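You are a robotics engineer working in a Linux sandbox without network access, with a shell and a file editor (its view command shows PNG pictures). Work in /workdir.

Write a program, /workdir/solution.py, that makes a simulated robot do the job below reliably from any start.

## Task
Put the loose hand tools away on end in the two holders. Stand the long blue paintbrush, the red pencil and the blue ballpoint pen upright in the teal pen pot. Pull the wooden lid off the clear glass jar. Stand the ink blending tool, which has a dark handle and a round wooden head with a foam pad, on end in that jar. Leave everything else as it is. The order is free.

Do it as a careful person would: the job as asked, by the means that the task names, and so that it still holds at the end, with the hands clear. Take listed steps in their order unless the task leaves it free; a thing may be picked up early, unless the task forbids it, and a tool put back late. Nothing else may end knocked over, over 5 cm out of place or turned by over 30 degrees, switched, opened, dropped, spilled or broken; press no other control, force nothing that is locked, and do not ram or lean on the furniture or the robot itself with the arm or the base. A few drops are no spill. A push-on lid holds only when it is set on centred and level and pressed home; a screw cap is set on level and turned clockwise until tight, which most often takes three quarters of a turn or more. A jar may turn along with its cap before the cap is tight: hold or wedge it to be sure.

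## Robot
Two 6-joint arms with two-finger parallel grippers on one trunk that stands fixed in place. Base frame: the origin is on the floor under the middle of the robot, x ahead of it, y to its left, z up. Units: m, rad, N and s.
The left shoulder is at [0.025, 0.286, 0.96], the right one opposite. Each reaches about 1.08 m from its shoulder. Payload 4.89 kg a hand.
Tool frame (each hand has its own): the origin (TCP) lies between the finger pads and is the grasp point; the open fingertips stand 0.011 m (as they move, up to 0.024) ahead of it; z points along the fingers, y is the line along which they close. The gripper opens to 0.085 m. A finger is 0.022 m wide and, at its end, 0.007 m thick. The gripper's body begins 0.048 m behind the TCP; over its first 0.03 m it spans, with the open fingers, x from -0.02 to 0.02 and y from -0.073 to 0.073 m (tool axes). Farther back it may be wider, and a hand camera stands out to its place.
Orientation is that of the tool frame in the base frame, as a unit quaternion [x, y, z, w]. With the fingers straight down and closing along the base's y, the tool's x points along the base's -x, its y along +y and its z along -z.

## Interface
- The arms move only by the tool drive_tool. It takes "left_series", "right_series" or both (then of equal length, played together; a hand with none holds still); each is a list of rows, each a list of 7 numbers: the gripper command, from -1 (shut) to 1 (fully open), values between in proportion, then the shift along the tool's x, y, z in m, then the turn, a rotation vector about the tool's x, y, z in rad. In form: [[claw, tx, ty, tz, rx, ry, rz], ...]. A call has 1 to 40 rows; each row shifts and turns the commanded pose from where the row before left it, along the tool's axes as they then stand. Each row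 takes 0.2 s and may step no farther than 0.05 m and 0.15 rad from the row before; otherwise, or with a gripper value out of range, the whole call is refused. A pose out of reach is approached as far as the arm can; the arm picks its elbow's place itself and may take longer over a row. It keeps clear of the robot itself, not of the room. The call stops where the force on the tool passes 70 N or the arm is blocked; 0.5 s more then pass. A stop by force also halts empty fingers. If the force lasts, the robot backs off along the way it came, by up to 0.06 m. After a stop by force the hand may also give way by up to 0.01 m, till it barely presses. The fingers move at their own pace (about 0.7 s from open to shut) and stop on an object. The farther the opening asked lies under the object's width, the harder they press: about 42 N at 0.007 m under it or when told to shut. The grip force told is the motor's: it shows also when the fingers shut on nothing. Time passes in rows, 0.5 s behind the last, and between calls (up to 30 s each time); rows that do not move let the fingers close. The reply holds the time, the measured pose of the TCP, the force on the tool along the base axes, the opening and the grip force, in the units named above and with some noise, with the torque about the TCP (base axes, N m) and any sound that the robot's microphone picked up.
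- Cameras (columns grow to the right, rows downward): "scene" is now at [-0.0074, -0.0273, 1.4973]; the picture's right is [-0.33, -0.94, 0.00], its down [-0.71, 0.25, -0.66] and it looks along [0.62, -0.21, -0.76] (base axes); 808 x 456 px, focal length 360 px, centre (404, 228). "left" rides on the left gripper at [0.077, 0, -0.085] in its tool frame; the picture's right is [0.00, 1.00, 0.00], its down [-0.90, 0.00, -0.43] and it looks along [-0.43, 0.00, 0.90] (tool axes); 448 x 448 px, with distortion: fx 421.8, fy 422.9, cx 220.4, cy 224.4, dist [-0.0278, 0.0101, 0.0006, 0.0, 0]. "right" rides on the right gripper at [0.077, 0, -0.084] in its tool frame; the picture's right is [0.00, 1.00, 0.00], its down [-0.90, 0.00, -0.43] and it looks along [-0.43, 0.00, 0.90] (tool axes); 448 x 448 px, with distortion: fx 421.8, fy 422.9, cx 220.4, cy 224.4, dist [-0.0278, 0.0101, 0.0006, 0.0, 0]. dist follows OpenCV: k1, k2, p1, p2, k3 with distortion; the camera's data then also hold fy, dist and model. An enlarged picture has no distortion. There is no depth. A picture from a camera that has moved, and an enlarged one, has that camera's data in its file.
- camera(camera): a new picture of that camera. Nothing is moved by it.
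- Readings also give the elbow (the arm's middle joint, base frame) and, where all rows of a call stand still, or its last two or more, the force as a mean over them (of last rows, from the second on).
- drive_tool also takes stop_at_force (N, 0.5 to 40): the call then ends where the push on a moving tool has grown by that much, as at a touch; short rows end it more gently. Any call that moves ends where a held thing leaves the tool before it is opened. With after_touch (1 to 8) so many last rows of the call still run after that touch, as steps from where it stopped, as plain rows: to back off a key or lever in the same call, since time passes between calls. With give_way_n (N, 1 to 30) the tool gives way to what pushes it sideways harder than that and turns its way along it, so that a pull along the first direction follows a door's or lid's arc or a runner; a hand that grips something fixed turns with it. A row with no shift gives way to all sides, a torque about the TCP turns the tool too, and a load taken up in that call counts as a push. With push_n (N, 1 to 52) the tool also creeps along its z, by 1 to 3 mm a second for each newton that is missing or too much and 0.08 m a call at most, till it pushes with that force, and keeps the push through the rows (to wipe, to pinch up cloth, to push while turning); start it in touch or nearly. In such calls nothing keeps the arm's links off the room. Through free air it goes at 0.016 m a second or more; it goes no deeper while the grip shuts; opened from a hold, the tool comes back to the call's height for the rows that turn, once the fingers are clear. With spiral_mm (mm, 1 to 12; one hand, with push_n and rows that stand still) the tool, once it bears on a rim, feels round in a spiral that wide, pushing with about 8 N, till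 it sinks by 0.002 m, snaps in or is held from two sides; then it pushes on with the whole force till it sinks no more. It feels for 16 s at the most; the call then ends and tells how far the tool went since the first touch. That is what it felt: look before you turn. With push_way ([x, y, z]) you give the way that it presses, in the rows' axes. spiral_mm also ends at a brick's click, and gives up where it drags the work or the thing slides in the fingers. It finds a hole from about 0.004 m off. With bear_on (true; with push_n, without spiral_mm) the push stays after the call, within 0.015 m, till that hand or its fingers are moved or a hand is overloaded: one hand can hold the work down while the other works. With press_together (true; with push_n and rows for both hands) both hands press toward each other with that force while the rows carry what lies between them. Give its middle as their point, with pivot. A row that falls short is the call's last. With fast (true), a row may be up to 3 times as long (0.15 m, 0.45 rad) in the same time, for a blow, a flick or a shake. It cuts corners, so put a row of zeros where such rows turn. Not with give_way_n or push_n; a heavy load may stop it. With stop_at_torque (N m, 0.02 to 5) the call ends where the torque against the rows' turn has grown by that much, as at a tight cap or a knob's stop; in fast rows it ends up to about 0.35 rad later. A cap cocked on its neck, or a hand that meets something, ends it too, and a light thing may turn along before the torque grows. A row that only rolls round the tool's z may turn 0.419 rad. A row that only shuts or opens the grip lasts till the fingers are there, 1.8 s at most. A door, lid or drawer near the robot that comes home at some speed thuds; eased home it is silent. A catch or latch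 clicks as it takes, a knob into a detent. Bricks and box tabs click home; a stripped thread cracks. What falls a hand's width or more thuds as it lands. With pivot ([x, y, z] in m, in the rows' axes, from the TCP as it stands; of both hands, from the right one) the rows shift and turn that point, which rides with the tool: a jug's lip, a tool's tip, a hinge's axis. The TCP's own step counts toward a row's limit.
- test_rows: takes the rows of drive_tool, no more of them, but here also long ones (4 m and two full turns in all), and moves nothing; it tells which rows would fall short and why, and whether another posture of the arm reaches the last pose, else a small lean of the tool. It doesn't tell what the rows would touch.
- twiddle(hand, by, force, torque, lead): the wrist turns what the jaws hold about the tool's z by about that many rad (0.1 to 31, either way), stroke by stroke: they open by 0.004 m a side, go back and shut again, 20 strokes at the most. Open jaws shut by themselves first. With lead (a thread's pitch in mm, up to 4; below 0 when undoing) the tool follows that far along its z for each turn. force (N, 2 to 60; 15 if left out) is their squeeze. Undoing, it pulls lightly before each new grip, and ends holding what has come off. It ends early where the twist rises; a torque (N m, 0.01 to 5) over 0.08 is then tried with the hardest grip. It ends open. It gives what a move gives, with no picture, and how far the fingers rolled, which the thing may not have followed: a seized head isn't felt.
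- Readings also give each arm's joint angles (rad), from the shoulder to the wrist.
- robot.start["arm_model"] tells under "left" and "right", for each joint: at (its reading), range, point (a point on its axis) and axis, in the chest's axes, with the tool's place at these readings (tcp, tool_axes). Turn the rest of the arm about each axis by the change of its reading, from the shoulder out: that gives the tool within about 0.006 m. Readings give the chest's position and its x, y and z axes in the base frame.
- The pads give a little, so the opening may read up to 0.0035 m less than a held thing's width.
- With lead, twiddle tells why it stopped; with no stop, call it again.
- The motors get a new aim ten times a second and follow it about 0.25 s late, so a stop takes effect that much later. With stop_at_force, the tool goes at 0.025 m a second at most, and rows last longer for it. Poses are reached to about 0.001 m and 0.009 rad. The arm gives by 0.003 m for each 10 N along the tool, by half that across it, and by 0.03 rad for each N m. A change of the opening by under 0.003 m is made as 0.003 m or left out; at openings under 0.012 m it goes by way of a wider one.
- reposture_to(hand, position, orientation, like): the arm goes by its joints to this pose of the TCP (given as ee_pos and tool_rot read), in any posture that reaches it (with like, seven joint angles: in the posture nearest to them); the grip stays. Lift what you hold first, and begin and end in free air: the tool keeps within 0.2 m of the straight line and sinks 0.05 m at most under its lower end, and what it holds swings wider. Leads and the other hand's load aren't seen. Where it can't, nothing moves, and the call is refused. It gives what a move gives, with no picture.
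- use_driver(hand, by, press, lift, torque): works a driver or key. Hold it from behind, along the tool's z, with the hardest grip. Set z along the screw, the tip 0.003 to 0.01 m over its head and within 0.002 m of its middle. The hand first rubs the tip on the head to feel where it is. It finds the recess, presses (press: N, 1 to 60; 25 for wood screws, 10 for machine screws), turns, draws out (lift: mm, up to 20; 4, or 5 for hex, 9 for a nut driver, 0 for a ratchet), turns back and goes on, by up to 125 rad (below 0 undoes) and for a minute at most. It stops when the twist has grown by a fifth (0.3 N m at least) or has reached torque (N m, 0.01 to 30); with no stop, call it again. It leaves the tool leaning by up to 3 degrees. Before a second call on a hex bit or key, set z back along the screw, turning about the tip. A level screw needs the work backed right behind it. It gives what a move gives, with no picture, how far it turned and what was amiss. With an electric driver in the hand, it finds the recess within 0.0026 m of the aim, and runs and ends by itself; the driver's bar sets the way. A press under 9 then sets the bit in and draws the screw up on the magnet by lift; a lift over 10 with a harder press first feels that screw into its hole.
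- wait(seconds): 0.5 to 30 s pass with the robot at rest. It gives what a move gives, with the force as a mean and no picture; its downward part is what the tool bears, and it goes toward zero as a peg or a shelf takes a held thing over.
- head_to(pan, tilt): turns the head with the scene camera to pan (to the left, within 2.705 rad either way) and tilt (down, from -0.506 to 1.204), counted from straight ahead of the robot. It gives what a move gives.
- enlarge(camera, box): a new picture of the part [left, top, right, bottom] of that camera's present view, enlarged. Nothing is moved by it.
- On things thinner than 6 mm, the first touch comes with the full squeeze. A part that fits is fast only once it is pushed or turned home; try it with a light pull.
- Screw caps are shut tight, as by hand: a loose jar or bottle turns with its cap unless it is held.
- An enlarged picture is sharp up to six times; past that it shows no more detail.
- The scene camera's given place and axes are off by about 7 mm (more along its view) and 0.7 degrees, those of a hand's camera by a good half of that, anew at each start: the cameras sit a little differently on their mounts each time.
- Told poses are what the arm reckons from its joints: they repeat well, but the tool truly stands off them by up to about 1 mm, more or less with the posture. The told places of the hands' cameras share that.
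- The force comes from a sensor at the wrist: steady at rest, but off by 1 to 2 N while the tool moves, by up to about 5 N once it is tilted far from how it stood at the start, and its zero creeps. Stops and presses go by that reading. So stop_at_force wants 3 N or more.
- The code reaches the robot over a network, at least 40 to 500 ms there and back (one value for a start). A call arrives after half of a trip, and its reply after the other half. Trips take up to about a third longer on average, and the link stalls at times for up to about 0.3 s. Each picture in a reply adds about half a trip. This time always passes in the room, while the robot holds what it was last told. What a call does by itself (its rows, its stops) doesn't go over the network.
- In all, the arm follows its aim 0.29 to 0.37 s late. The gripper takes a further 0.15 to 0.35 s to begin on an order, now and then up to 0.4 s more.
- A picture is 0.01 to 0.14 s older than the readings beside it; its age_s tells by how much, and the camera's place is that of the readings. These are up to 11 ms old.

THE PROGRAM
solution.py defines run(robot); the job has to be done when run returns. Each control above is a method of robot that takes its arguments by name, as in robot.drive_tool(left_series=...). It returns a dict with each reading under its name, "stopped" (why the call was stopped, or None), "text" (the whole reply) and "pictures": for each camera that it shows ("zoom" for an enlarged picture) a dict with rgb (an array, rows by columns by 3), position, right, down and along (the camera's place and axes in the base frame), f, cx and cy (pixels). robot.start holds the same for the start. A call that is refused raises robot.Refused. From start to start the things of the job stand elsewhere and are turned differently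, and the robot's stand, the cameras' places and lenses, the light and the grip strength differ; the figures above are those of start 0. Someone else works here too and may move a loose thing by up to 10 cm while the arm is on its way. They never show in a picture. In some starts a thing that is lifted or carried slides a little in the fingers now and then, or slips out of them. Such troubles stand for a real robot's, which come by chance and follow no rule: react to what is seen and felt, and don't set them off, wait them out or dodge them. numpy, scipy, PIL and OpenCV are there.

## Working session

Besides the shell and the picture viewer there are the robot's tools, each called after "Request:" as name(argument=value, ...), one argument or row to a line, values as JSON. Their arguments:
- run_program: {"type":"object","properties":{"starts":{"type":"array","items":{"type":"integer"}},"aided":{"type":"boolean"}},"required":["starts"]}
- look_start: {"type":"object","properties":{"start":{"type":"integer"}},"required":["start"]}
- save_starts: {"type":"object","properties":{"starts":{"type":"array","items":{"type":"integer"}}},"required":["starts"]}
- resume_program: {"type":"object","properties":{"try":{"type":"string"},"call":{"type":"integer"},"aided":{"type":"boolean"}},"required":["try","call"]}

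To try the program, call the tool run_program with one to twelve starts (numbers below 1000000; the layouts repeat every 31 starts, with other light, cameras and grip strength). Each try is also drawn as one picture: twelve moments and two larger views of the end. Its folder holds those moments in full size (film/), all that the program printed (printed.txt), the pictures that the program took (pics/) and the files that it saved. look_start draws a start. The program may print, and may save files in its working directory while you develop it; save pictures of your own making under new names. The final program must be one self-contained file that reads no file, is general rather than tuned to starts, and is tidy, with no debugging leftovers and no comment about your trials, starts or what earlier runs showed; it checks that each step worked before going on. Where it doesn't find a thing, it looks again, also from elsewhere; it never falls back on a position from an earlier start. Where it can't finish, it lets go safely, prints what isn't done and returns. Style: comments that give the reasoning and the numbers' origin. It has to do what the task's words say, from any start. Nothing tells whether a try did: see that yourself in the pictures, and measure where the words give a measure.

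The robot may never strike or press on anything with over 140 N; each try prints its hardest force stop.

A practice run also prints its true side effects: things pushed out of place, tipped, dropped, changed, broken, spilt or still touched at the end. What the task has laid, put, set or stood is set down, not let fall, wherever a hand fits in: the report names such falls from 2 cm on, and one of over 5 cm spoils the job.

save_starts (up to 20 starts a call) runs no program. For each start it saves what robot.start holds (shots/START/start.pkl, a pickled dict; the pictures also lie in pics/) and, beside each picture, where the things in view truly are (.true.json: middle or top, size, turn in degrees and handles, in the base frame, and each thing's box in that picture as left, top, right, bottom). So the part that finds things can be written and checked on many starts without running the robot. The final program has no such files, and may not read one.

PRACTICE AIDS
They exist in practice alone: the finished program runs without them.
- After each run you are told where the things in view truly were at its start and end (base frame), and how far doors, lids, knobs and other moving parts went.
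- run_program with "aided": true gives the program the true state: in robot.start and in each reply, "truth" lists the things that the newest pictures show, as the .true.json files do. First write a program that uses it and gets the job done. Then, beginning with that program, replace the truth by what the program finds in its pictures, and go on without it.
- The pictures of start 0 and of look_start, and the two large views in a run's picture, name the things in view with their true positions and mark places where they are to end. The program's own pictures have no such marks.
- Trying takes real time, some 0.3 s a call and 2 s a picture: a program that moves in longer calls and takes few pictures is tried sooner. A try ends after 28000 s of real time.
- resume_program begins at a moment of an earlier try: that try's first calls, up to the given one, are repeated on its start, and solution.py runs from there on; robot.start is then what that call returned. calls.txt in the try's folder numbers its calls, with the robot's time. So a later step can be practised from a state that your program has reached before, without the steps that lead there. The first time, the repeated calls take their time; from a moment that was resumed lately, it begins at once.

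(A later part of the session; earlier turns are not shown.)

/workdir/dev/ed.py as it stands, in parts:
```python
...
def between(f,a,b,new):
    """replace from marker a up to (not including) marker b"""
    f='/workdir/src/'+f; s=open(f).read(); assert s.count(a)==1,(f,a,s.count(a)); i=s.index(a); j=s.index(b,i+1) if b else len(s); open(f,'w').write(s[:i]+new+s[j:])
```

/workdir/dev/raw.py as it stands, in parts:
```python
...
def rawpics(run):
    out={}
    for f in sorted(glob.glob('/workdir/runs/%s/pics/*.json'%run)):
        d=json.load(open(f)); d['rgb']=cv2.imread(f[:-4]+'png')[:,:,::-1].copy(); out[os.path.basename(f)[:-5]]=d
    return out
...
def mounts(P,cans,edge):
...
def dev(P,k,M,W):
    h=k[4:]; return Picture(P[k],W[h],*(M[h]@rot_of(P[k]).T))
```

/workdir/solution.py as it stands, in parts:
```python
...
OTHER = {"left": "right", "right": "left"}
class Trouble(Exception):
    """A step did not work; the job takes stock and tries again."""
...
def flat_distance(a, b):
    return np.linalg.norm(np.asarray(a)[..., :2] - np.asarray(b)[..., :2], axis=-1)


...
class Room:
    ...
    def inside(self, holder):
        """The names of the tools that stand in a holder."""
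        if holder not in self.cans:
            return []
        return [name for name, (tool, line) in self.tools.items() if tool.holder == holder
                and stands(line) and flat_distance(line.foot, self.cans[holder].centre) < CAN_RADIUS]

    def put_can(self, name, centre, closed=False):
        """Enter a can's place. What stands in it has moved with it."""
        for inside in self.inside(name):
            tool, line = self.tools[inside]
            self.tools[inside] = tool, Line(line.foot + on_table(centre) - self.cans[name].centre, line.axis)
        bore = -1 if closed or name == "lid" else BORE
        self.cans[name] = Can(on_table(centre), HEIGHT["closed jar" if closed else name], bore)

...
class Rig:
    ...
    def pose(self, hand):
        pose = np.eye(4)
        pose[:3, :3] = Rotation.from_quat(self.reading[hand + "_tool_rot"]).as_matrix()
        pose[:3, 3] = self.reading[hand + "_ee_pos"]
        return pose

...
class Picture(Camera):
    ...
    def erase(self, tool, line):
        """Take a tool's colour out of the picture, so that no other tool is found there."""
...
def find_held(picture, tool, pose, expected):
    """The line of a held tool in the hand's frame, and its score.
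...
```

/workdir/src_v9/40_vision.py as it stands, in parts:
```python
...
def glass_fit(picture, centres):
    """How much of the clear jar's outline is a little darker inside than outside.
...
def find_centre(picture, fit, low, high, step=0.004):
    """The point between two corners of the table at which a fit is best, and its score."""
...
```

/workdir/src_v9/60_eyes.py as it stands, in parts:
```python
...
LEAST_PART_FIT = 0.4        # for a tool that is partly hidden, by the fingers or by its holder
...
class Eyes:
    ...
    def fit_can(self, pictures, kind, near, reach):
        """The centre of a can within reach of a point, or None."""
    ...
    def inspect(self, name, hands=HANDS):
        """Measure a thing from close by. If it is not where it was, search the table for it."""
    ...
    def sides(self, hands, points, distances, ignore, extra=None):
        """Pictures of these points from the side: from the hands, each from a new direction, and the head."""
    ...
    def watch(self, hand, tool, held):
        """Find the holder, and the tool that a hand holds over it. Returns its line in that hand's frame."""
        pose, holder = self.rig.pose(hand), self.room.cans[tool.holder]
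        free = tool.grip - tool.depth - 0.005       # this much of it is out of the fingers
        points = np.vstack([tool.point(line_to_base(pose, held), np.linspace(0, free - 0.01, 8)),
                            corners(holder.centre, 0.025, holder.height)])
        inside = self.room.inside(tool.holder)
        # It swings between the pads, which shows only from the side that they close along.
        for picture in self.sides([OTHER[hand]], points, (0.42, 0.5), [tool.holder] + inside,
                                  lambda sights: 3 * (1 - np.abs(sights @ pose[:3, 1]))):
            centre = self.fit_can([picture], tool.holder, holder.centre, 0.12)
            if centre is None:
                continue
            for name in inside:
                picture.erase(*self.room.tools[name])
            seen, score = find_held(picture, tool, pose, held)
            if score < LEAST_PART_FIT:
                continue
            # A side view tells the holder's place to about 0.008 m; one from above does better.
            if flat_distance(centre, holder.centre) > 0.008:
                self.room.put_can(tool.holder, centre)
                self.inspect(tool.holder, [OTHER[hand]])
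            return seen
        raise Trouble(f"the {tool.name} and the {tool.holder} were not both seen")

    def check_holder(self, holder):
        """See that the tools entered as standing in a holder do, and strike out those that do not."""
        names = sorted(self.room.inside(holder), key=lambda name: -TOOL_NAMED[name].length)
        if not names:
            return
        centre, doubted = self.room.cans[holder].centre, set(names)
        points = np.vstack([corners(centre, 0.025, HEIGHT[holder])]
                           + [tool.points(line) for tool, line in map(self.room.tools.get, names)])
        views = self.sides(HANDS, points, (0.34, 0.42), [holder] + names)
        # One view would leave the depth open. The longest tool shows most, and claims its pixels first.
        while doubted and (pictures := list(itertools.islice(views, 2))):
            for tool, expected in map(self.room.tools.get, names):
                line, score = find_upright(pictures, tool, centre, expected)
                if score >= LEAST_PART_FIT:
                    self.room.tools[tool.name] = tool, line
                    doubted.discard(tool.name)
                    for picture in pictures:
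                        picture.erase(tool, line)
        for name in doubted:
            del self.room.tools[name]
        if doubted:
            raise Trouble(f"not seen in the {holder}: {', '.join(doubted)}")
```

Request:
run_program(
  starts=[434,435,436,437,438,439,440,441,442,443,444,445],
)

```text
start 434: the program ran to its end; ended at 1058 s after 433 calls; force stops 0; side effects: none; picture: runs/035_start434/film.png
truly, at the start (base frame, m): art brush middle [0.757, 0.169, 0.765], turned 50.0 degrees; teal pen pot middle [0.813, -0.047, 0.809], turned 179.0 degrees; pencil middle [0.659, -0.019, 0.764], turned 116.0 degrees; pen middle [0.683, -0.549, 0.765], turned -156.0 degrees; glass storage jar middle [0.718, -0.233, 0.807], turned -22.0 degrees; ink blending tool middle [0.744, 0.31, 0.775], turned -90.0 degrees; lid middle [0.718, -0.233, 0.857], turned -22.0 degrees
truly, at the end (base frame, m): art brush middle [0.81, -0.086, 0.876], turned -83.0 degrees; teal pen pot middle [0.813, -0.051, 0.809], turned 179.0 degrees; pencil middle [0.786, -0.036, 0.849], turned 153.0 degrees; pen middle [0.826, -0.028, 0.834], turned -121.0 degrees; glass storage jar middle [0.718, -0.233, 0.807], turned -22.0 degrees; ink blending tool middle [0.715, -0.226, 0.805], turned -125.0 degrees
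truly, parts that move: press crank turns from 0 (shut) to 360 (open) degrees: 0 at the start, 0 to 0 on the way, 0 at the end; bottom page margin turns from -150 (shut) to 150 (open) degrees: 0 at the start, 0 to 0 on the way, 0 at the end; lower page margin turns from -150 (shut) to 150 (open) degrees: -0 at the start, -0 to -0 on the way, -0 at the end; embossing folder lid turns from 0 (shut) to 78 (open) degrees: -0 at the start, -0 to -0 on the way, -0 at the end; press bed slides from 0 (shut) to 165 (open) mm: 0 at the start, 0 to 0 on the way, 0 at the end
The job is done.

start 435: the program ran to its end; ended at 811 s after 383 calls; force stops 0; side effects: none; picture: runs/035_start435/film.png
truly, at the start (base frame, m): art brush middle [0.75, 0.115, 0.765], turned 89.0 degrees; teal pen pot middle [0.78, -0.102, 0.809], turned 58.0 degrees; pencil middle [0.845, 0.076, 0.764], turned -61.0 degrees; pen middle [0.845, -0.439, 0.765], turned -41.0 degrees; glass storage jar middle [0.747, -0.263, 0.807], turned 40.0 degrees; ink blending tool middle [0.794, 0.31, 0.775], turned -90.0 degrees; lid middle [0.747, -0.263, 0.857], turned 40.0 degrees
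truly, at the end (base frame, m): art brush middle [0.776, -0.138, 0.876], turned -99.0 degrees; teal pen pot middle [0.78, -0.104, 0.809], turned 59.0 degrees; pencil middle [0.753, -0.09, 0.849], turned 151.0 degrees; pen middle [0.803, -0.089, 0.834], turned -137.0 degrees; glass storage jar middle [0.747, -0.263, 0.807], turned 39.0 degrees; ink blending tool middle [0.745, -0.259, 0.805], turned 174.0 degrees; lid middle [0.709, 0.45, 0.773], turned 40.0 degrees
truly, parts that move: bottom page margin turns from -150 (shut) to 150 (open) degrees: 0 at the start, 0 to 0 on the way, 0 at the end; lower page margin turns from -150 (shut) to 150 (open) degrees: -0 at the start, -0 to -0 on the way, -0 at the end; embossing folder lid turns from 0 (shut) to 78 (open) degrees: -0 at the start, -0 to -0 on the way, -0 at the end; press bed slides from 0 (shut) to 165 (open) mm: 0 at the start, 0 to 0 on the way, 0 at the end; press crank turns from 0 (shut) to 360 (open) degrees: 0 at the start, 0 to 0 on the way, 0 at the end
The job is done.

start 436: the program ran to its end; ended at 803 s after 375 calls; force stops 0; side effects: none; picture: runs/035_start436/film.png
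truly, at the start (base frame, m): art brush middle [0.851, 0.032, 0.765], turned -142.0 degrees; teal pen pot middle [0.925, -0.108, 0.809], turned -10.0 degrees; pencil middle [0.753, 0.205, 0.764], turned -114.0 degrees; pen middle [0.798, -0.549, 0.765], turned 53.0 degrees; glass storage jar middle [0.749, -0.158, 0.807], turned 81.0 degrees; ink blending tool middle [0.844, 0.31, 0.775], turned -90.0 degrees; lid middle [0.749, -0.158, 0.857], turned 81.0 degrees
truly, at the end (base frame, m): art brush middle [0.924, -0.148, 0.876], turned -89.0 degrees; teal pen pot middle [0.924, -0.112, 0.809], turned -12.0 degrees; pencil middle [0.951, -0.097, 0.849], turned 26.0 degrees; pen middle [0.901, -0.1, 0.834], turned -28.0 degrees; glass storage jar middle [0.749, -0.158, 0.807], turned 81.0 degrees; ink blending tool middle [0.751, -0.147, 0.805], turned 158.0 degrees
truly, parts that move: press crank turns from 0 (shut) to 360 (open) degrees: 0 at the start, 0 to 0 on the way, 0 at the end; embossing folder lid turns from 0 (shut) to 78 (open) degrees: -0 at the start, -0 to -0 on the way, -0 at the end; bottom page margin turns from -150 (shut) to 150 (open) degrees: 0 at the start, 0 to 0 on the way, 0 at the end; lower page margin turns from -150 (shut) to 150 (open) degrees: -0 at the start, -0 to -0 on the way, -0 at the end; press bed slides from 0 (shut) to 165 (open) mm: 0 at the start, 0 to 0 on the way, 0 at the end
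The job is done.

start 437: the program ran to its end; ended at 1038 s after 422 calls; force stops 0; side effects: none; picture: runs/035_start437/film.png
truly, at the start (base frame, m): art brush middle [0.87, 0.013, 0.765], turned 89.0 degrees; teal pen pot middle [0.704, -0.039, 0.809], turned -159.0 degrees; pencil middle [0.679, 0.199, 0.764], turned 124.0 degrees; pen middle [0.852, -0.376, 0.765], turned 38.0 degrees; glass storage jar middle [0.7, -0.436, 0.807], turned 179.0 degrees; ink blending tool middle [0.794, 0.31, 0.775], turned -90.0 degrees; lid middle [0.7, -0.436, 0.857], turned 179.0 degrees
truly, at the end (base frame, m): art brush middle [0.704, -0.079, 0.876], turned -78.0 degrees; teal pen pot middle [0.704, -0.044, 0.809], turned -159.0 degrees; pencil middle [0.677, -0.029, 0.849], turned 153.0 degrees; pen middle [0.719, -0.022, 0.834], turned -124.0 degrees; glass storage jar middle [0.699, -0.437, 0.807], turned 180.0 degrees; ink blending tool middle [0.702, -0.441, 0.805], turned 146.0 degrees
truly, parts that move: press crank turns from 0 (shut) to 360 (open) degrees: 0 at the start, 0 to 0 on the way, 0 at the end; embossing folder lid turns from 0 (shut) to 78 (open) degrees: -0 at the start, -0 to -0 on the way, -0 at the end; bottom page margin turns from -150 (shut) to 150 (open) degrees: 0 at the start, 0 to 0 on the way, 0 at the end; lower page margin turns from -150 (shut) to 150 (open) degrees: -0 at the start, -0 to -0 on the way, -0 at the end; press bed slides from 0 (shut) to 165 (open) mm: 0 at the start, 0 to 0 on the way, 0 at the end
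The job is done.

start 438: the program ran to its end; ended at 1076 s after 487 calls; force stops 0; side effects: none; picture: runs/035_start438/film.png
truly, at the start (base frame, m): art brush middle [0.791, 0.031, 0.765], turned 11.0 degrees; teal pen pot middle [0.868, -0.162, 0.809], turned 104.0 degrees; pencil middle [0.691, 0.163, 0.764], turned -32.0 degrees; pen middle [0.806, -0.541, 0.765], turned 179.0 degrees; glass storage jar middle [0.866, -0.303, 0.807], turned -145.0 degrees; ink blending tool middle [0.794, 0.31, 0.775], turned -90.0 degrees; lid middle [0.866, -0.303, 0.857], turned -145.0 degrees
truly, at the end (base frame, m): art brush middle [0.863, -0.197, 0.876], turned -90.0 degrees; teal pen pot middle [0.866, -0.162, 0.809], turned 103.0 degrees; pencil middle [0.893, -0.147, 0.849], turned 31.0 degrees; pen middle [0.845, -0.147, 0.834], turned -31.0 degrees; glass storage jar middle [0.864, -0.302, 0.807], turned -145.0 degrees; ink blending tool middle [0.866, -0.301, 0.805], turned 158.0 degrees; lid middle [0.705, -0.389, 0.773], turned -144.0 degrees
truly, parts that move: press crank turns from 0 (shut) to 360 (open) degrees: 0 at the start, 0 to 0 on the way, 0 at the end; embossing folder lid turns from 0 (shut) to 78 (open) degrees: -0 at the start, -0 to -0 on the way, -0 at the end; bottom page margin turns from -150 (shut) to 150 (open) degrees: 0 at the start, 0 to 0 on the way, 0 at the end; lower page margin turns from -150 (shut) to 150 (open) degrees: -0 at the start, -0 to -0 on the way, -0 at the end; press bed slides from 0 (shut) to 165 (open) mm: 0 at the start, 0 to 0 on the way, 0 at the end; dotted tape end turns from -70 (shut) to 70 (open) degrees: -0 at the start, -0 to -0 on the way, -0 at the end
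Could not stand the ink blending tool in the jar: the ink blending tool cannot be brought into the jar
Could not stand the paintbrush in the pot: the paintbrush is not where it was
The job is done.

start 439: the program ran to its end; ended at 1022 s after 479 calls; force stops 0; side effects: none; picture: runs/035_start439/film.png
truly, at the start (base frame, m): art brush middle [0.852, -0.088, 0.765], turned -94.0 degrees; teal pen pot middle [0.676, -0.195, 0.809], turned 147.0 degrees; pencil middle [0.701, 0.115, 0.764], turned 63.0 degrees; pen middle [0.661, -0.509, 0.765], turned -74.0 degrees; glass storage jar middle [0.783, -0.075, 0.807], turned -94.0 degrees; ink blending tool middle [0.794, 0.26, 0.775], turned -90.0 degrees; lid middle [0.783, -0.075, 0.857], turned -94.0 degrees
truly, at the end (base frame, m): art brush middle [0.675, -0.232, 0.876], turned -77.0 degrees; teal pen pot middle [0.676, -0.197, 0.809], turned 146.0 degrees; pencil middle [0.649, -0.212, 0.849], turned -151.0 degrees; pen middle [0.69, -0.174, 0.834], turned -118.0 degrees; glass storage jar middle [0.783, -0.075, 0.807], turned -94.0 degrees; ink blending tool middle [0.781, -0.075, 0.805], turned 161.0 degrees
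truly, parts that move: embossing folder lid turns from 0 (shut) to 78 (open) degrees: -0 at the start, -0 to -0 on the way, -0 at the end; press bed slides from 0 (shut) to 165 (open) mm: 0 at the start, 0 to 0 on the way, 0 at the end; press crank turns from 0 (shut) to 360 (open) degrees: 0 at the start, 0 to 0 on the way, 0 at the end; bottom page margin turns from -150 (shut) to 150 (open) degrees: 0 at the start, 0 to 0 on the way, 0 at the end; lower page margin turns from -150 (shut) to 150 (open) degrees: -0 at the start, -0 to -0 on the way, -0 at the end
Could not stand the paintbrush in the pot: the paintbrush is not in the left hand
Could not stand the pen in the pot: the right arm was stopped: stopped in row 11 (right hand): the held thing left the tool; the commanded pose is now the measured one
Could not stand the pen in the pot: the right arm was stopped: stopped in row 7 (right hand): the held thing left the tool; the commanded pose is now the measured one
The job is done.

start 440: the program ran to its end; ended at 910 s after 387 calls; force stops 0; side effects: none; picture: runs/035_start440/film.png
truly, at the start (base frame, m): art brush middle [0.704, 0.375, 0.765], turned -87.0 degrees; teal pen pot middle [0.862, -0.033, 0.809], turned 99.0 degrees; pencil middle [0.683, 0.016, 0.764], turned 55.0 degrees; pen middle [0.751, -0.408, 0.765], turned 132.0 degrees; glass storage jar middle [0.668, -0.261, 0.807], turned -175.0 degrees; ink blending tool middle [0.794, 0.36, 0.775], turned -90.0 degrees; lid middle [0.668, -0.261, 0.857], turned -175.0 degrees
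truly, at the end (base frame, m): art brush middle [0.86, -0.072, 0.876], turned -88.0 degrees; teal pen pot middle [0.861, -0.036, 0.809], turned 98.0 degrees; pencil middle [0.892, -0.036, 0.849], turned -4.0 degrees; pen middle [0.847, -0.013, 0.834], turned -58.0 degrees; glass storage jar middle [0.668, -0.261, 0.807], turned -175.0 degrees; ink blending tool middle [0.664, -0.258, 0.805], turned 159.0 degrees
truly, parts that move: bottom page margin turns from -150 (shut) to 150 (open) degrees: 0 at the start, 0 to 0 on the way, 0 at the end; lower page margin turns from -150 (shut) to 150 (open) degrees: -0 at the start, -0 to -0 on the way, -0 at the end; embossing folder lid turns from 0 (shut) to 78 (open) degrees: -0 at the start, -0 to -0 on the way, -0 at the end; press bed slides from 0 (shut) to 165 (open) mm: 0 at the start, 0 to 0 on the way, 0 at the end; press crank turns from 0 (shut) to 360 (open) degrees: 0 at the start, 0 to 0 on the way, 0 at the end
The job is done.

start 441: the program ran to its end; ended at 929 s after 390 calls; force stops 0; side effects: none; picture: runs/035_start441/film.png
truly, at the start (base frame, m): art brush middle [0.756, 0.038, 0.765], turned 175.0 degrees; teal pen pot middle [0.862, -0.036, 0.809], turned -102.0 degrees; pencil middle [0.789, 0.094, 0.764], turned -15.0 degrees; pen middle [0.78, -0.496, 0.765], turned -31.0 degrees; glass storage jar middle [0.678, -0.122, 0.807], turned -45.0 degrees; ink blending tool middle [0.794, 0.36, 0.775], turned -90.0 degrees; lid middle [0.678, -0.122, 0.857], turned -45.0 degrees
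truly, at the end (base frame, m): art brush middle [0.861, -0.073, 0.876], turned -90.0 degrees; teal pen pot middle [0.862, -0.038, 0.809], turned -102.0 degrees; pencil middle [0.893, -0.037, 0.849], turned -4.0 degrees; pen middle [0.861, -0.011, 0.834], turned -91.0 degrees; glass storage jar middle [0.678, -0.122, 0.807], turned -45.0 degrees; ink blending tool middle [0.676, -0.122, 0.805], turned 128.0 degrees; lid middle [0.705, 0.24, 0.773], turned -46.0 degrees
truly, parts that move: bottom page margin turns from -150 (shut) to 150 (open) degrees: 0 at the start, 0 to 0 on the way, 0 at the end; lower page margin turns from -150 (shut) to 150 (open) degrees: -0 at the start, -0 to -0 on the way, -0 at the end; embossing folder lid turns from 0 (shut) to 78 (open) degrees: -0 at the start, -0 to -0 on the way, -0 at the end; press bed slides from 0 (shut) to 165 (open) mm: 0 at the start, 0 to 0 on the way, 0 at the end; press crank turns from 0 (shut) to 360 (open) degrees: 0 at the start, 0 to 0 on the way, 0 at the end
The job is done.

start 442: the program ran to its end; ended at 885 s after 390 calls; force stops 0; side effects: none; picture: runs/035_start442/film.png
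truly, at the start (base frame, m): art brush middle [0.807, 0.256, 0.765], turned 3.0 degrees; teal pen pot middle [0.794, 0.045, 0.809], turned -63.0 degrees; pencil middle [0.683, 0.047, 0.764], turned 111.0 degrees; pen middle [0.747, -0.31, 0.765], turned 25.0 degrees; glass storage jar middle [0.746, -0.138, 0.807], turned -84.0 degrees; ink blending tool middle [0.744, 0.36, 0.775], turned -90.0 degrees; lid middle [0.746, -0.138, 0.857], turned -84.0 degrees
truly, at the end (base frame, m): art brush middle [0.793, 0.082, 0.876], turned 97.0 degrees; teal pen pot middle [0.793, 0.047, 0.809], turned -64.0 degrees; pencil middle [0.82, 0.033, 0.849], turned -23.0 degrees; pen middle [0.781, 0.024, 0.834], turned 65.0 degrees; glass storage jar middle [0.747, -0.137, 0.807], turned -83.0 degrees; ink blending tool middle [0.745, -0.137, 0.805], turned 158.0 degrees; lid middle [0.661, -0.241, 0.773], turned -43.0 degrees
truly, parts that move: bottom page margin turns from -150 (shut) to 150 (open) degrees: 0 at the start, 0 to 0 on the way, 0 at the end; lower page margin turns from -150 (shut) to 150 (open) degrees: -0 at the start, -0 to -0 on the way, -0 at the end; embossing folder lid turns from 0 (shut) to 78 (open) degrees: -0 at the start, -0 to -0 on the way, -0 at the end; press bed slides from 0 (shut) to 165 (open) mm: 0 at the start, 0 to 0 on the way, 0 at the end; press crank turns from 0 (shut) to 360 (open) degrees: 0 at the start, 0 to 0 on the way, 0 at the end
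The job is done.

start 443: the program ran to its end; ended at 956 s after 457 calls; force stops 0; side effects: none; picture: runs/035_start443/film.png
truly, at the start (base frame, m): art brush middle [0.883, 0.178, 0.765], turned -87.0 degrees; teal pen pot middle [0.695, -0.04, 0.809], turned -2.0 degrees; pencil middle [0.689, 0.211, 0.764], turned -33.0 degrees; pen middle [0.726, -0.407, 0.765], turned -108.0 degrees; glass storage jar middle [0.846, -0.17, 0.807], turned -79.0 degrees; ink blending tool middle [0.794, 0.36, 0.775], turned -90.0 degrees; lid middle [0.846, -0.17, 0.857], turned -79.0 degrees
truly, at the end (base frame, m): art brush middle [0.696, -0.079, 0.875], turned -99.0 degrees; teal pen pot middle [0.696, -0.044, 0.809], turned -3.0 degrees; pencil middle [0.665, -0.042, 0.849], turned -178.0 degrees; pen middle [0.694, -0.017, 0.834], turned -94.0 degrees; glass storage jar middle [0.847, -0.169, 0.807], turned -79.0 degrees; ink blending tool middle [0.853, -0.165, 0.805], turned -126.0 degrees
truly, parts that move: bottom page margin turns from -150 (shut) to 150 (open) degrees: 0 at the start, 0 to 0 on the way, 0 at the end; lower page margin turns from -150 (shut) to 150 (open) degrees: -0 at the start, -0 to -0 on the way, -0 at the end; embossing folder lid turns from 0 (shut) to 78 (open) degrees: -0 at the start, -0 to -0 on the way, -0 at the end; press bed slides from 0 (shut) to 165 (open) mm: 0 at the start, 0 to 0 on the way, 0 at the end; press crank turns from 0 (shut) to 360 (open) degrees: 0 at the start, 0 to 0 on the way, 0 at the end; punch catch drawer slides from 0 (shut) to 100 (open) mm: 0 at the start, 0 to 0 on the way, 0 at the end
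The job is done.

start 444: the program ran to its end; ended at 961 s after 393 calls; force stops 0; side effects: none; picture: runs/035_start444/film.png
truly, at the start (base frame, m): art brush middle [0.708, 0.099, 0.765], turned -98.0 degrees; teal pen pot middle [0.899, -0.062, 0.809], turned -145.0 degrees; pencil middle [0.879, 0.173, 0.764], turned 116.0 degrees; pen middle [0.726, -0.449, 0.765], turned -45.0 degrees; glass storage jar middle [0.748, -0.213, 0.807], turned 155.0 degrees; ink blending tool middle [0.844, 0.31, 0.775], turned -90.0 degrees; lid middle [0.748, -0.213, 0.857], turned 155.0 degrees
truly, at the end (base frame, m): art brush middle [0.897, -0.1, 0.876], turned -90.0 degrees; teal pen pot middle [0.898, -0.065, 0.809], turned -142.0 degrees; pencil middle [0.868, -0.066, 0.849], turned 178.0 degrees; pen middle [0.911, -0.041, 0.834], turned -116.0 degrees; glass storage jar middle [0.749, -0.213, 0.807], turned 155.0 degrees; ink blending tool middle [0.748, -0.22, 0.805], turned -170.0 degrees
truly, parts that move: press crank turns from 0 (shut) to 360 (open) degrees: 0 at the start, 0 to 0 on the way, 0 at the end; bottom page margin turns from -150 (shut) to 150 (open) degrees: 0 at the start, 0 to 0 on the way, 0 at the end; lower page margin turns from -150 (shut) to 150 (open) degrees: -0 at the start, -0 to -0 on the way, -0 at the end; embossing folder lid turns from 0 (shut) to 78 (open) degrees: -0 at the start, -0 to -0 on the way, -0 at the end; press bed slides from 0 (shut) to 165 (open) mm: 0 at the start, 0 to 0 on the way, 0 at the end
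Could not stand the paintbrush in the pot: the paintbrush is not where it was
The job is done.

start 445: the program ran to its end; ended at 1224 s after 549 calls; force stops 0; side effects: none; picture: runs/035_start445/film.png
truly, at the start (base frame, m): art brush middle [0.765, 0.006, 0.765], turned 88.0 degrees; teal pen pot middle [0.745, -0.177, 0.809], turned -2.0 degrees; pencil middle [0.639, -0.029, 0.764], turned 145.0 degrees; pen middle [0.613, -0.363, 0.765], turned 122.0 degrees; glass storage jar middle [0.734, -0.405, 0.807], turned -25.0 degrees; ink blending tool middle [0.744, 0.26, 0.775], turned -90.0 degrees; lid middle [0.734, -0.405, 0.857], turned -25.0 degrees; brown card offcut middle [0.869, -0.586, 0.76], turned -90.0 degrees; black rubber mallet middle [0.935, -0.541, 0.775], turned -90.0 degrees
truly, at the end (base frame, m): art brush middle [0.748, -0.216, 0.875], turned -77.0 degrees; teal pen pot middle [0.744, -0.181, 0.809], turned -5.0 degrees; pencil middle [0.713, -0.181, 0.849], turned -180.0 degrees; pen middle [0.761, -0.16, 0.834], turned -124.0 degrees; glass storage jar middle [0.734, -0.408, 0.807], turned -24.0 degrees; ink blending tool middle [0.738, -0.4, 0.805], turned -126.0 degrees; lid middle [0.656, 0.211, 0.773], turned -65.0 degrees
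truly, parts that move: embossing folder lid turns from 0 (shut) to 78 (open) degrees: -0 at the start, -0 to -0 on the way, -0 at the end; press bed slides from 0 (shut) to 165 (open) mm: 0 at the start, 0 to 0 on the way, 0 at the end; press crank turns from 0 (shut) to 360 (open) degrees: 0 at the start, 0 to 0 on the way, 0 at the end; bottom page margin turns from -150 (shut) to 150 (open) degrees: 0 at the start, 0 to 0 on the way, 0 at the end; lower page margin turns from -150 (shut) to 150 (open) degrees: -0 at the start, -0 to -0 on the way, -0 at the end
Could not stand the pencil in the pot: no clear way for the left arm
The job is done.
```

```bash
cd /workdir; python - <<'E'
from PIL import Image, ImageDraw
import glob
runs=sorted(glob.glob('/workdir/runs/035_*')); W,H=330,200
out=Image.new('RGB',(W*4,H*3))
for i,r in enumerate(runs):
    im=Image.open(sorted(glob.glob(r+'/film/*.png'))[-1]).convert('RGB'); w,h=im.size
    im=im.crop((int(.3*w),int(.2*h),int(.78*w),int(.2*h+.48*w*H/W))).resize((W,H),Image.LANCZOS)
    ImageDraw.Draw(im).text((3,3),r[-3:],fill='yellow'); out.paste(im,(i%4*W,i//4*H))
out.save('/workdir/view/ends035.png'); print(w,h)
E
cat runs/035_start438/printed.txt | head; ls runs/035_start438/pics | wc -l; cat dev/raw.py
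```

```text
640 400
Could not stand the ink blending tool in the jar: the ink blending tool cannot be brought into the jar
Could not stand the paintbrush in the pot: the paintbrush is not where it was
The job is done.
210
"""pictures of a run without the wrapper"""
exec(open('/workdir/dev/lib.py').read())
import json,os
def rawpics(run):
    out={}
    for f in sorted(glob.glob('/workdir/runs/%s/pics/*.json'%run)):
        d=json.load(open(f)); d['rgb']=cv2.imread(f[:-4]+'png')[:,:,::-1].copy(); out[os.path.basename(f)[:-5]]=d
    return out
def rot_of(d):
    a=np.arctan2(.43,.90); C=np.array([[0,1,0],[-np.cos(a),0,-np.sin(a)],[-np.sin(a),0,np.cos(a)]])
    return np.array([d['right'],d['down'],d['along']]).T@C
def mounts(P,cans,edge):
    M={};W={}
    for h in HANDS:
        ks=[k for k in P if k.endswith(h) and k[:3]!='000'][:6]; W[h]=np.median([wood_colour(P[k]['rgb']) for k in ks],0)
        spot=np.mean([np.array(P[k]['position'])+np.array(P[k]['along'])*(TABLE-P[k]['position'][2])/P[k]['along'][2] for k in ks],0)
        grid=table_grid((edge+.02,spot[1]-.22),(edge+.28,spot[1]+.22),.001); V=[]
        for k in ks:
            p=Picture(P[k],W[h]); rays=(p.position-grid)/(p.position[2]-TABLE)
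            clear=[flat_distance(grid+z*rays,c)>.075 for c in cans for z in (0,.055,.11)]
            V.append((p,rot_of(P[k]),np.all(clear,0).astype(np.float32)))
        M[h],ag=find_mount(V,grid); print(h,(M[h]*1000).round(1).ravel(),ag)
    return M,W
def dev(P,k,M,W):
    h=k[4:]; return Picture(P[k],W[h],*(M[h]@rot_of(P[k]).T))
```

View /workdir/view/ends035.png

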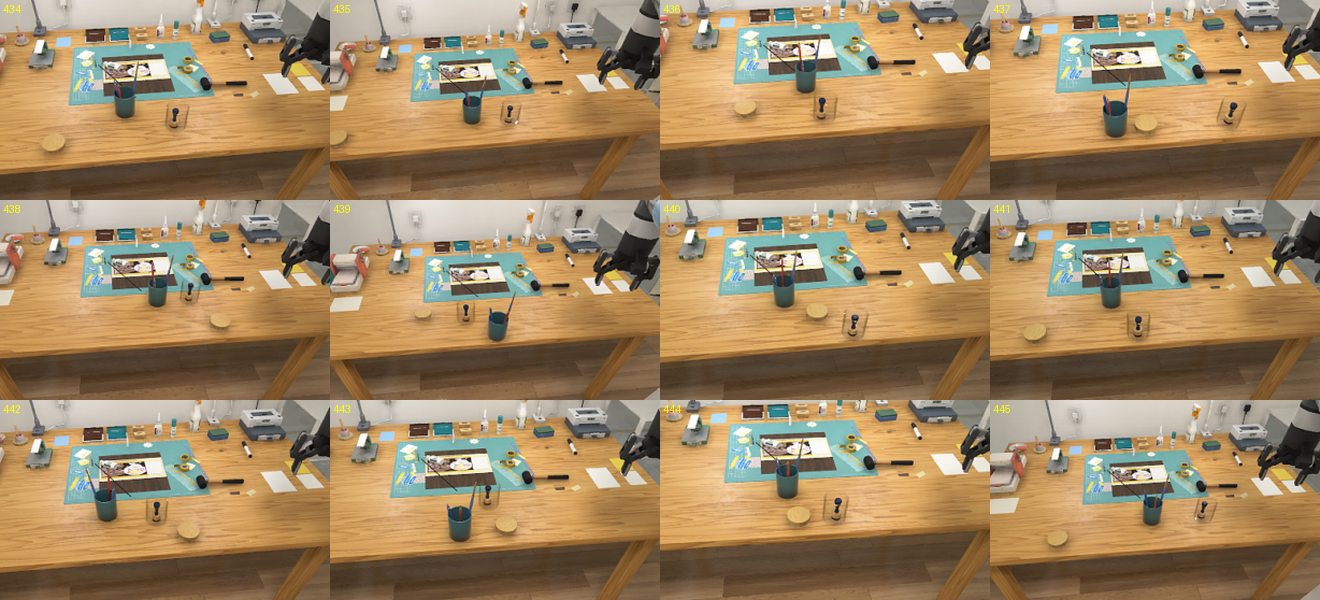

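```bash
cd /workdir; awk '{print $1,$2,$4}' runs/035_start445/calls.txt | awk '{ if ($3==p) n++; else { if (n>2) print "x"n, p, "ending at call", last; n=1 } p=$3; last=$1" "$2 }' | grep -v drive_tool | tr '\n' ';'; echo; ls runs/035_start445/pics/*.png | xargs -n1 basename | tail -45 | tr '\n' ' '; echo; ls runs/035_start438/pics/*.png | xargs -n1 basename | sed -n 32,62p | tr '\n' ' '; cat dev/tile.py
```

```text
x3 enlarge ending at call 9 7.7;x4 enlarge ending at call 58 95.9;x3 enlarge ending at call 95 194.4;x3 enlarge ending at call 116 248.5;x3 enlarge ending at call 178 381.8;x3 enlarge ending at call 348 758.2;x3 enlarge ending at call 421 936.5;x12 test_rows ending at call 446 985.1;x3 enlarge ending at call 455 1001.2;x3 enlarge ending at call 527 1184.5;
334_left.png 339_right.png 342_right.png 348_left.png 365_right.png 373_right.png 384_right.png 389_left.png 392_zoom.png 393_zoom.png 394_zoom.png 398_right.png 403_right.png 411_left.png 414_right.png 441_right.png 450_right.png 461_right.png 466_left.png 469_zoom.png 470_zoom.png 471_zoom.png 475_right.png 479_right.png 504_zoom.png 505_zoom.png 506_zoom.png 510_right.png 514_right.png 523_left.png 526_right.png 551_right.png 561_right.png 571_right.png 576_left.png 579_zoom.png 580_zoom.png 581_zoom.png 585_right.png 588_right.png 594_left.png 599_right.png 602_zoom.png 603_zoom.png 604_zoom.png 
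133_right.png 140_left.png 152_zoom.png 153_zoom.png 154_zoom.png 158_right.png 163_left.png 169_left.png 196_left.png 199_left.png 202_left.png 203_zoom.png 211_left.png 214_left.png 217_left.png 218_zoom.png 233_zoom.png 234_zoom.png 235_zoom.png 238_right.png 244_left.png 249_right.png 262_left.png 271_left.png 274_left.png 285_right.png 288_right.png 291_zoom.png 292_zoom.png 293_zoom.png 296_right.png import sys,cv2,numpy as np,os
def tile(files,out,cols=4,scale=1.0):
    ims=[]
    for f in files:
        im=cv2.imread(f) if isinstance(f,str) else f.copy()
        if scale!=1: im=cv2.resize(im,None,fx=scale,fy=scale,interpolation=cv2.INTER_AREA if scale<1 else cv2.INTER_CUBIC)
        if isinstance(f,str): cv2.putText(im,os.path.basename(f)[:-4],(4,14),0,0.45,(0,255,255),1)
        ims.append(im)
    h=max(i.shape[0] for i in ims);w=max(i.shape[1] for i in ims)
    rows=(len(ims)+cols-1)//cols
    M=np.zeros((rows*h,cols*w,3),np.uint8)
    for k,i in enumerate(ims): M[k//cols*h:k//cols*h+i.shape[0],k%cols*w:k%cols*w+i.shape[1]]=i
    cv2.imwrite(out,M)
if __name__=='__main__':
    tile(sys.argv[4:],sys.argv[1],int(sys.argv[2]),float(sys.argv[3]))
```

```bash
cd /workdir/runs; python ../dev/tile.py ../view/a.png 4 0.62 035_start438/pics/{196_left,199_left,202_left,211_left,214_left,217_left,238_right,244_left}.png 035_start445/pics/{475_right,479_right,510_right,514_right}.png; sed -n '424,456p' 035_start445/calls.txt | awk '{printf "%s %s %s; ",$1,$2,$4}'
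```

```text
424 944.4 drive_tool; 425 944.5 camera; 426 945.8 test_rows; 427 948.8 drive_tool; 428 950.8 drive_tool; 429 950.9 camera; 430 951.7 test_rows; 431 955.6 drive_tool; 432 969.0 test_rows; 433 975.0 drive_tool; 434 983.1 drive_tool; 435 983.5 test_rows; 436 983.7 test_rows; 437 983.8 test_rows; 438 984.0 test_rows; 439 984.1 test_rows; 440 984.3 test_rows; 441 984.4 test_rows; 442 984.5 test_rows; 443 984.6 test_rows; 444 984.8 test_rows; 445 984.9 test_rows; 446 985.1 test_rows; 447 988.6 drive_tool; 448 992.2 drive_tool; 449 992.4 test_rows; 450 994.1 drive_tool; 451 994.3 test_rows; 452 1000.5 drive_tool; 453 1000.6 enlarge; 454 1000.9 enlarge; 455 1001.2 enlarge; 456 1003.5 test_rows; 
```

View /workdir/view/a.png

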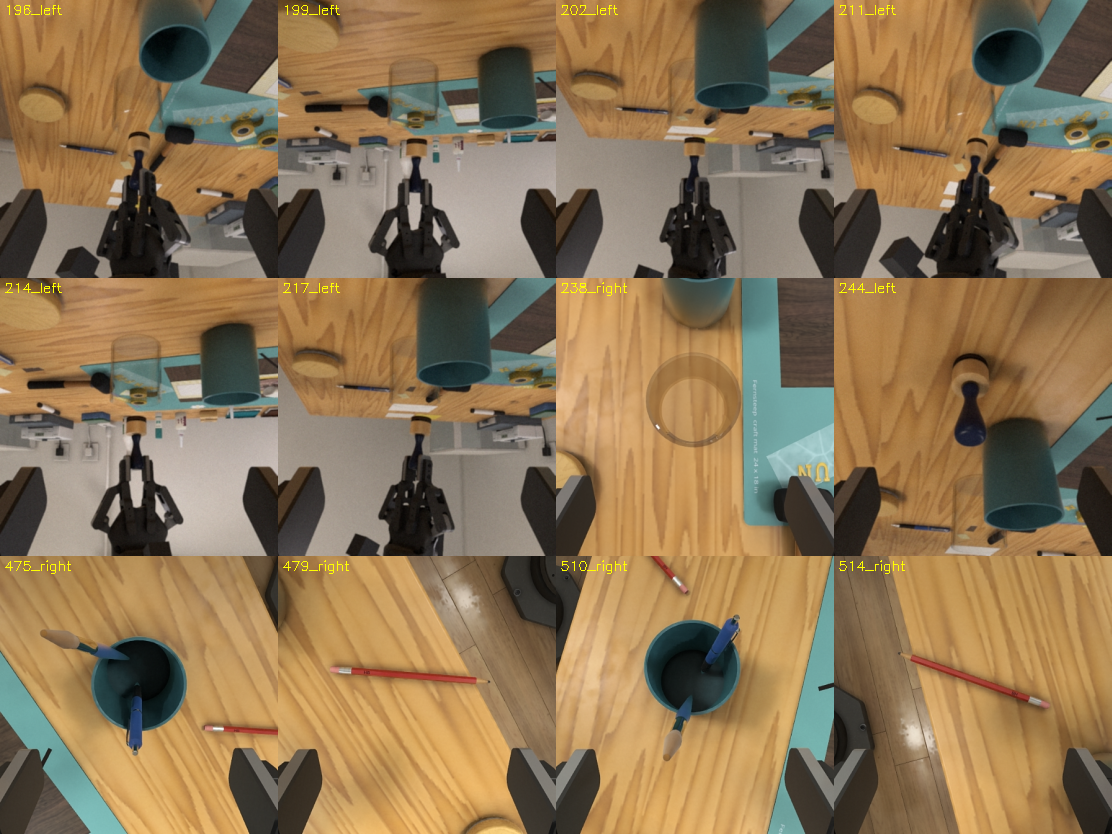

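```bash
cd /workdir/dev; export OMP_NUM_THREADS=1 OPENBLAS_NUM_THREADS=1; cat > /tmp/w438.py <<'E'
exec(open('/workdir/dev/raw.py').read())
P=rawpics('035_start438'); jar=np.array([.864,-.302,.76]); pot=np.array([.868,-.162,.76])
M,W=mounts(P,[pot,jar],.794-.165)
for k in ('196_left','199_left','202_left','211_left','214_left','217_left','262_left','271_left','274_left'):
    p=dev(P,k,M,W); c,s=find_centre(p,glass_fit,jar[:2]-.12,jar[:2]+.12)
    print(k,'best %.2f'%s,((c-jar)*1000).round(0)[:2],'at truth %.2f'%glass_fit(p,jar[None])[0],p.position)
E
python /tmp/w438.py; cd ../runs; python ../dev/tile.py ../view/a.png 3 0.55 035_start438/pics/{203_zoom,218_zoom,262_left,271_left,274_left}.png
```

```text
left [-2.9 -3.5  8.2 -2.8 -7.9 -1.7] 0.7852828094038058
right [ 2.8  0.3  4.1 -4.6  1.4 -8.2] 0.8358458618751429
196_left best 0.60 [-1. -3.] at truth 0.54 [0.776 0.011 1.095]
199_left best 0.57 [ 4. -3.] at truth 0.36 [ 0.48  -0.201  0.953]
202_left best 0.67 [ 18. 107.] at truth 0.44 [0.757 0.082 0.954]
211_left best 0.60 [-2. -4.] at truth 0.50 [0.777 0.012 1.093]
214_left best 0.61 [ 5. -4.] at truth 0.33 [ 0.481 -0.2    0.95 ]
217_left best 0.67 [ 15. 115.] at truth 0.45 [0.756 0.082 0.953]
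262_left best 0.64 [-3. -4.] at truth 0.42 [0.664 0.042 0.951]
271_left best 0.75 [  8. 125.] at truth 0.40 [0.781 0.15  1.065]
274_left best 0.69 [-2. -2.] at truth 0.50 [0.663 0.041 0.916]
```

View /workdir/view/a.png

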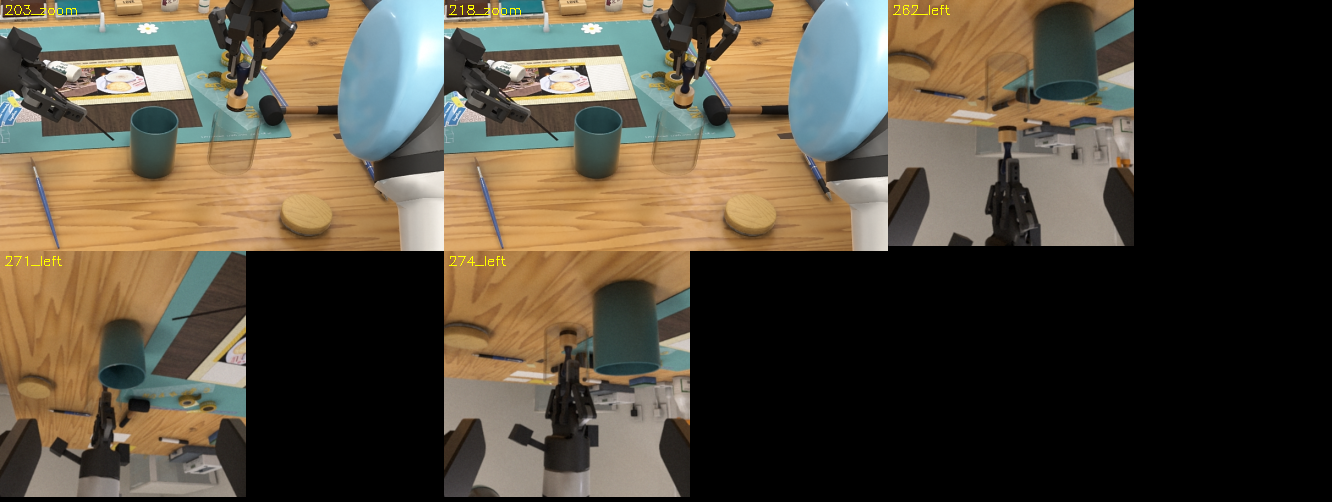

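```bash
cd /workdir; export OMP_NUM_THREADS=1 OPENBLAS_NUM_THREADS=1; cp solution.py solution_run035.py.bak; python - <<'E'
exec(open('dev/ed.py').read())
between('60_eyes.py','''        inside = self.room.inside(tool.holder)
        # It swings between''','''    def check_holder(''','''        inside, centre, score = self.room.inside(tool.holder), None, 0
        # It swings between the pads, which shows only from the side that they close along. The
        # holder may be hidden or faint from there, so each of the two counts in any view.
        for picture in self.sides([OTHER[hand]], points, (0.42, 0.5), [tool.holder] + inside,
                                  lambda sights: 3 * (1 - np.abs(sights @ pose[:3, 1]))):
            if centre is None:
                centre = self.fit_can([picture], tool.holder, holder.centre, 0.12)
            if score < LEAST_PART_FIT:
                for name in inside:
                    picture.erase(*self.room.tools[name])
                seen, score = find_held(picture, tool, pose, held)
            if centre is not None and score >= LEAST_PART_FIT:
                break
        else:
            raise Trouble(f"the {tool.name} and the {tool.holder} were not both seen")
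        # A side view tells the holder's place to about 0.008 m; one from above does better.
        if flat_distance(centre, holder.centre) > 0.008:
            self.room.put_can(tool.holder, centre)
            self.inspect(tool.holder, [OTHER[hand]])
        return seen

''')
E
diff src_v9/60_eyes.py src/60_eyes.py | wc -l; cd dev; python sim.py 4 11 35 42 | cut -c1-160; cd ..; dev/build.sh; md5sum solution.py; awk 'length>110' solution.py | wc -l
```

```text
37
  4        t553 cpu50 guard7 open_jar:2 lay_lid:2 grasp:30  
 11        t573 cpu61 guard8 inspect:1 open_jar:2 pick:2 grasp:38 take:12 insert:7  
 35 pencil t640 cpu53 guard9 inspect:2 confirm:1 open_jar:2 lay_lid:4 grasp:31 check_holder:2  
 42 ink bl t566 cpu61 guard8 inspect:1 open_jar:2 pick:2 grasp:30 take:21 insert:6  
2262 solution.py
effc930f9124b45a1123e8f73f1671ee  solution.py
0
```

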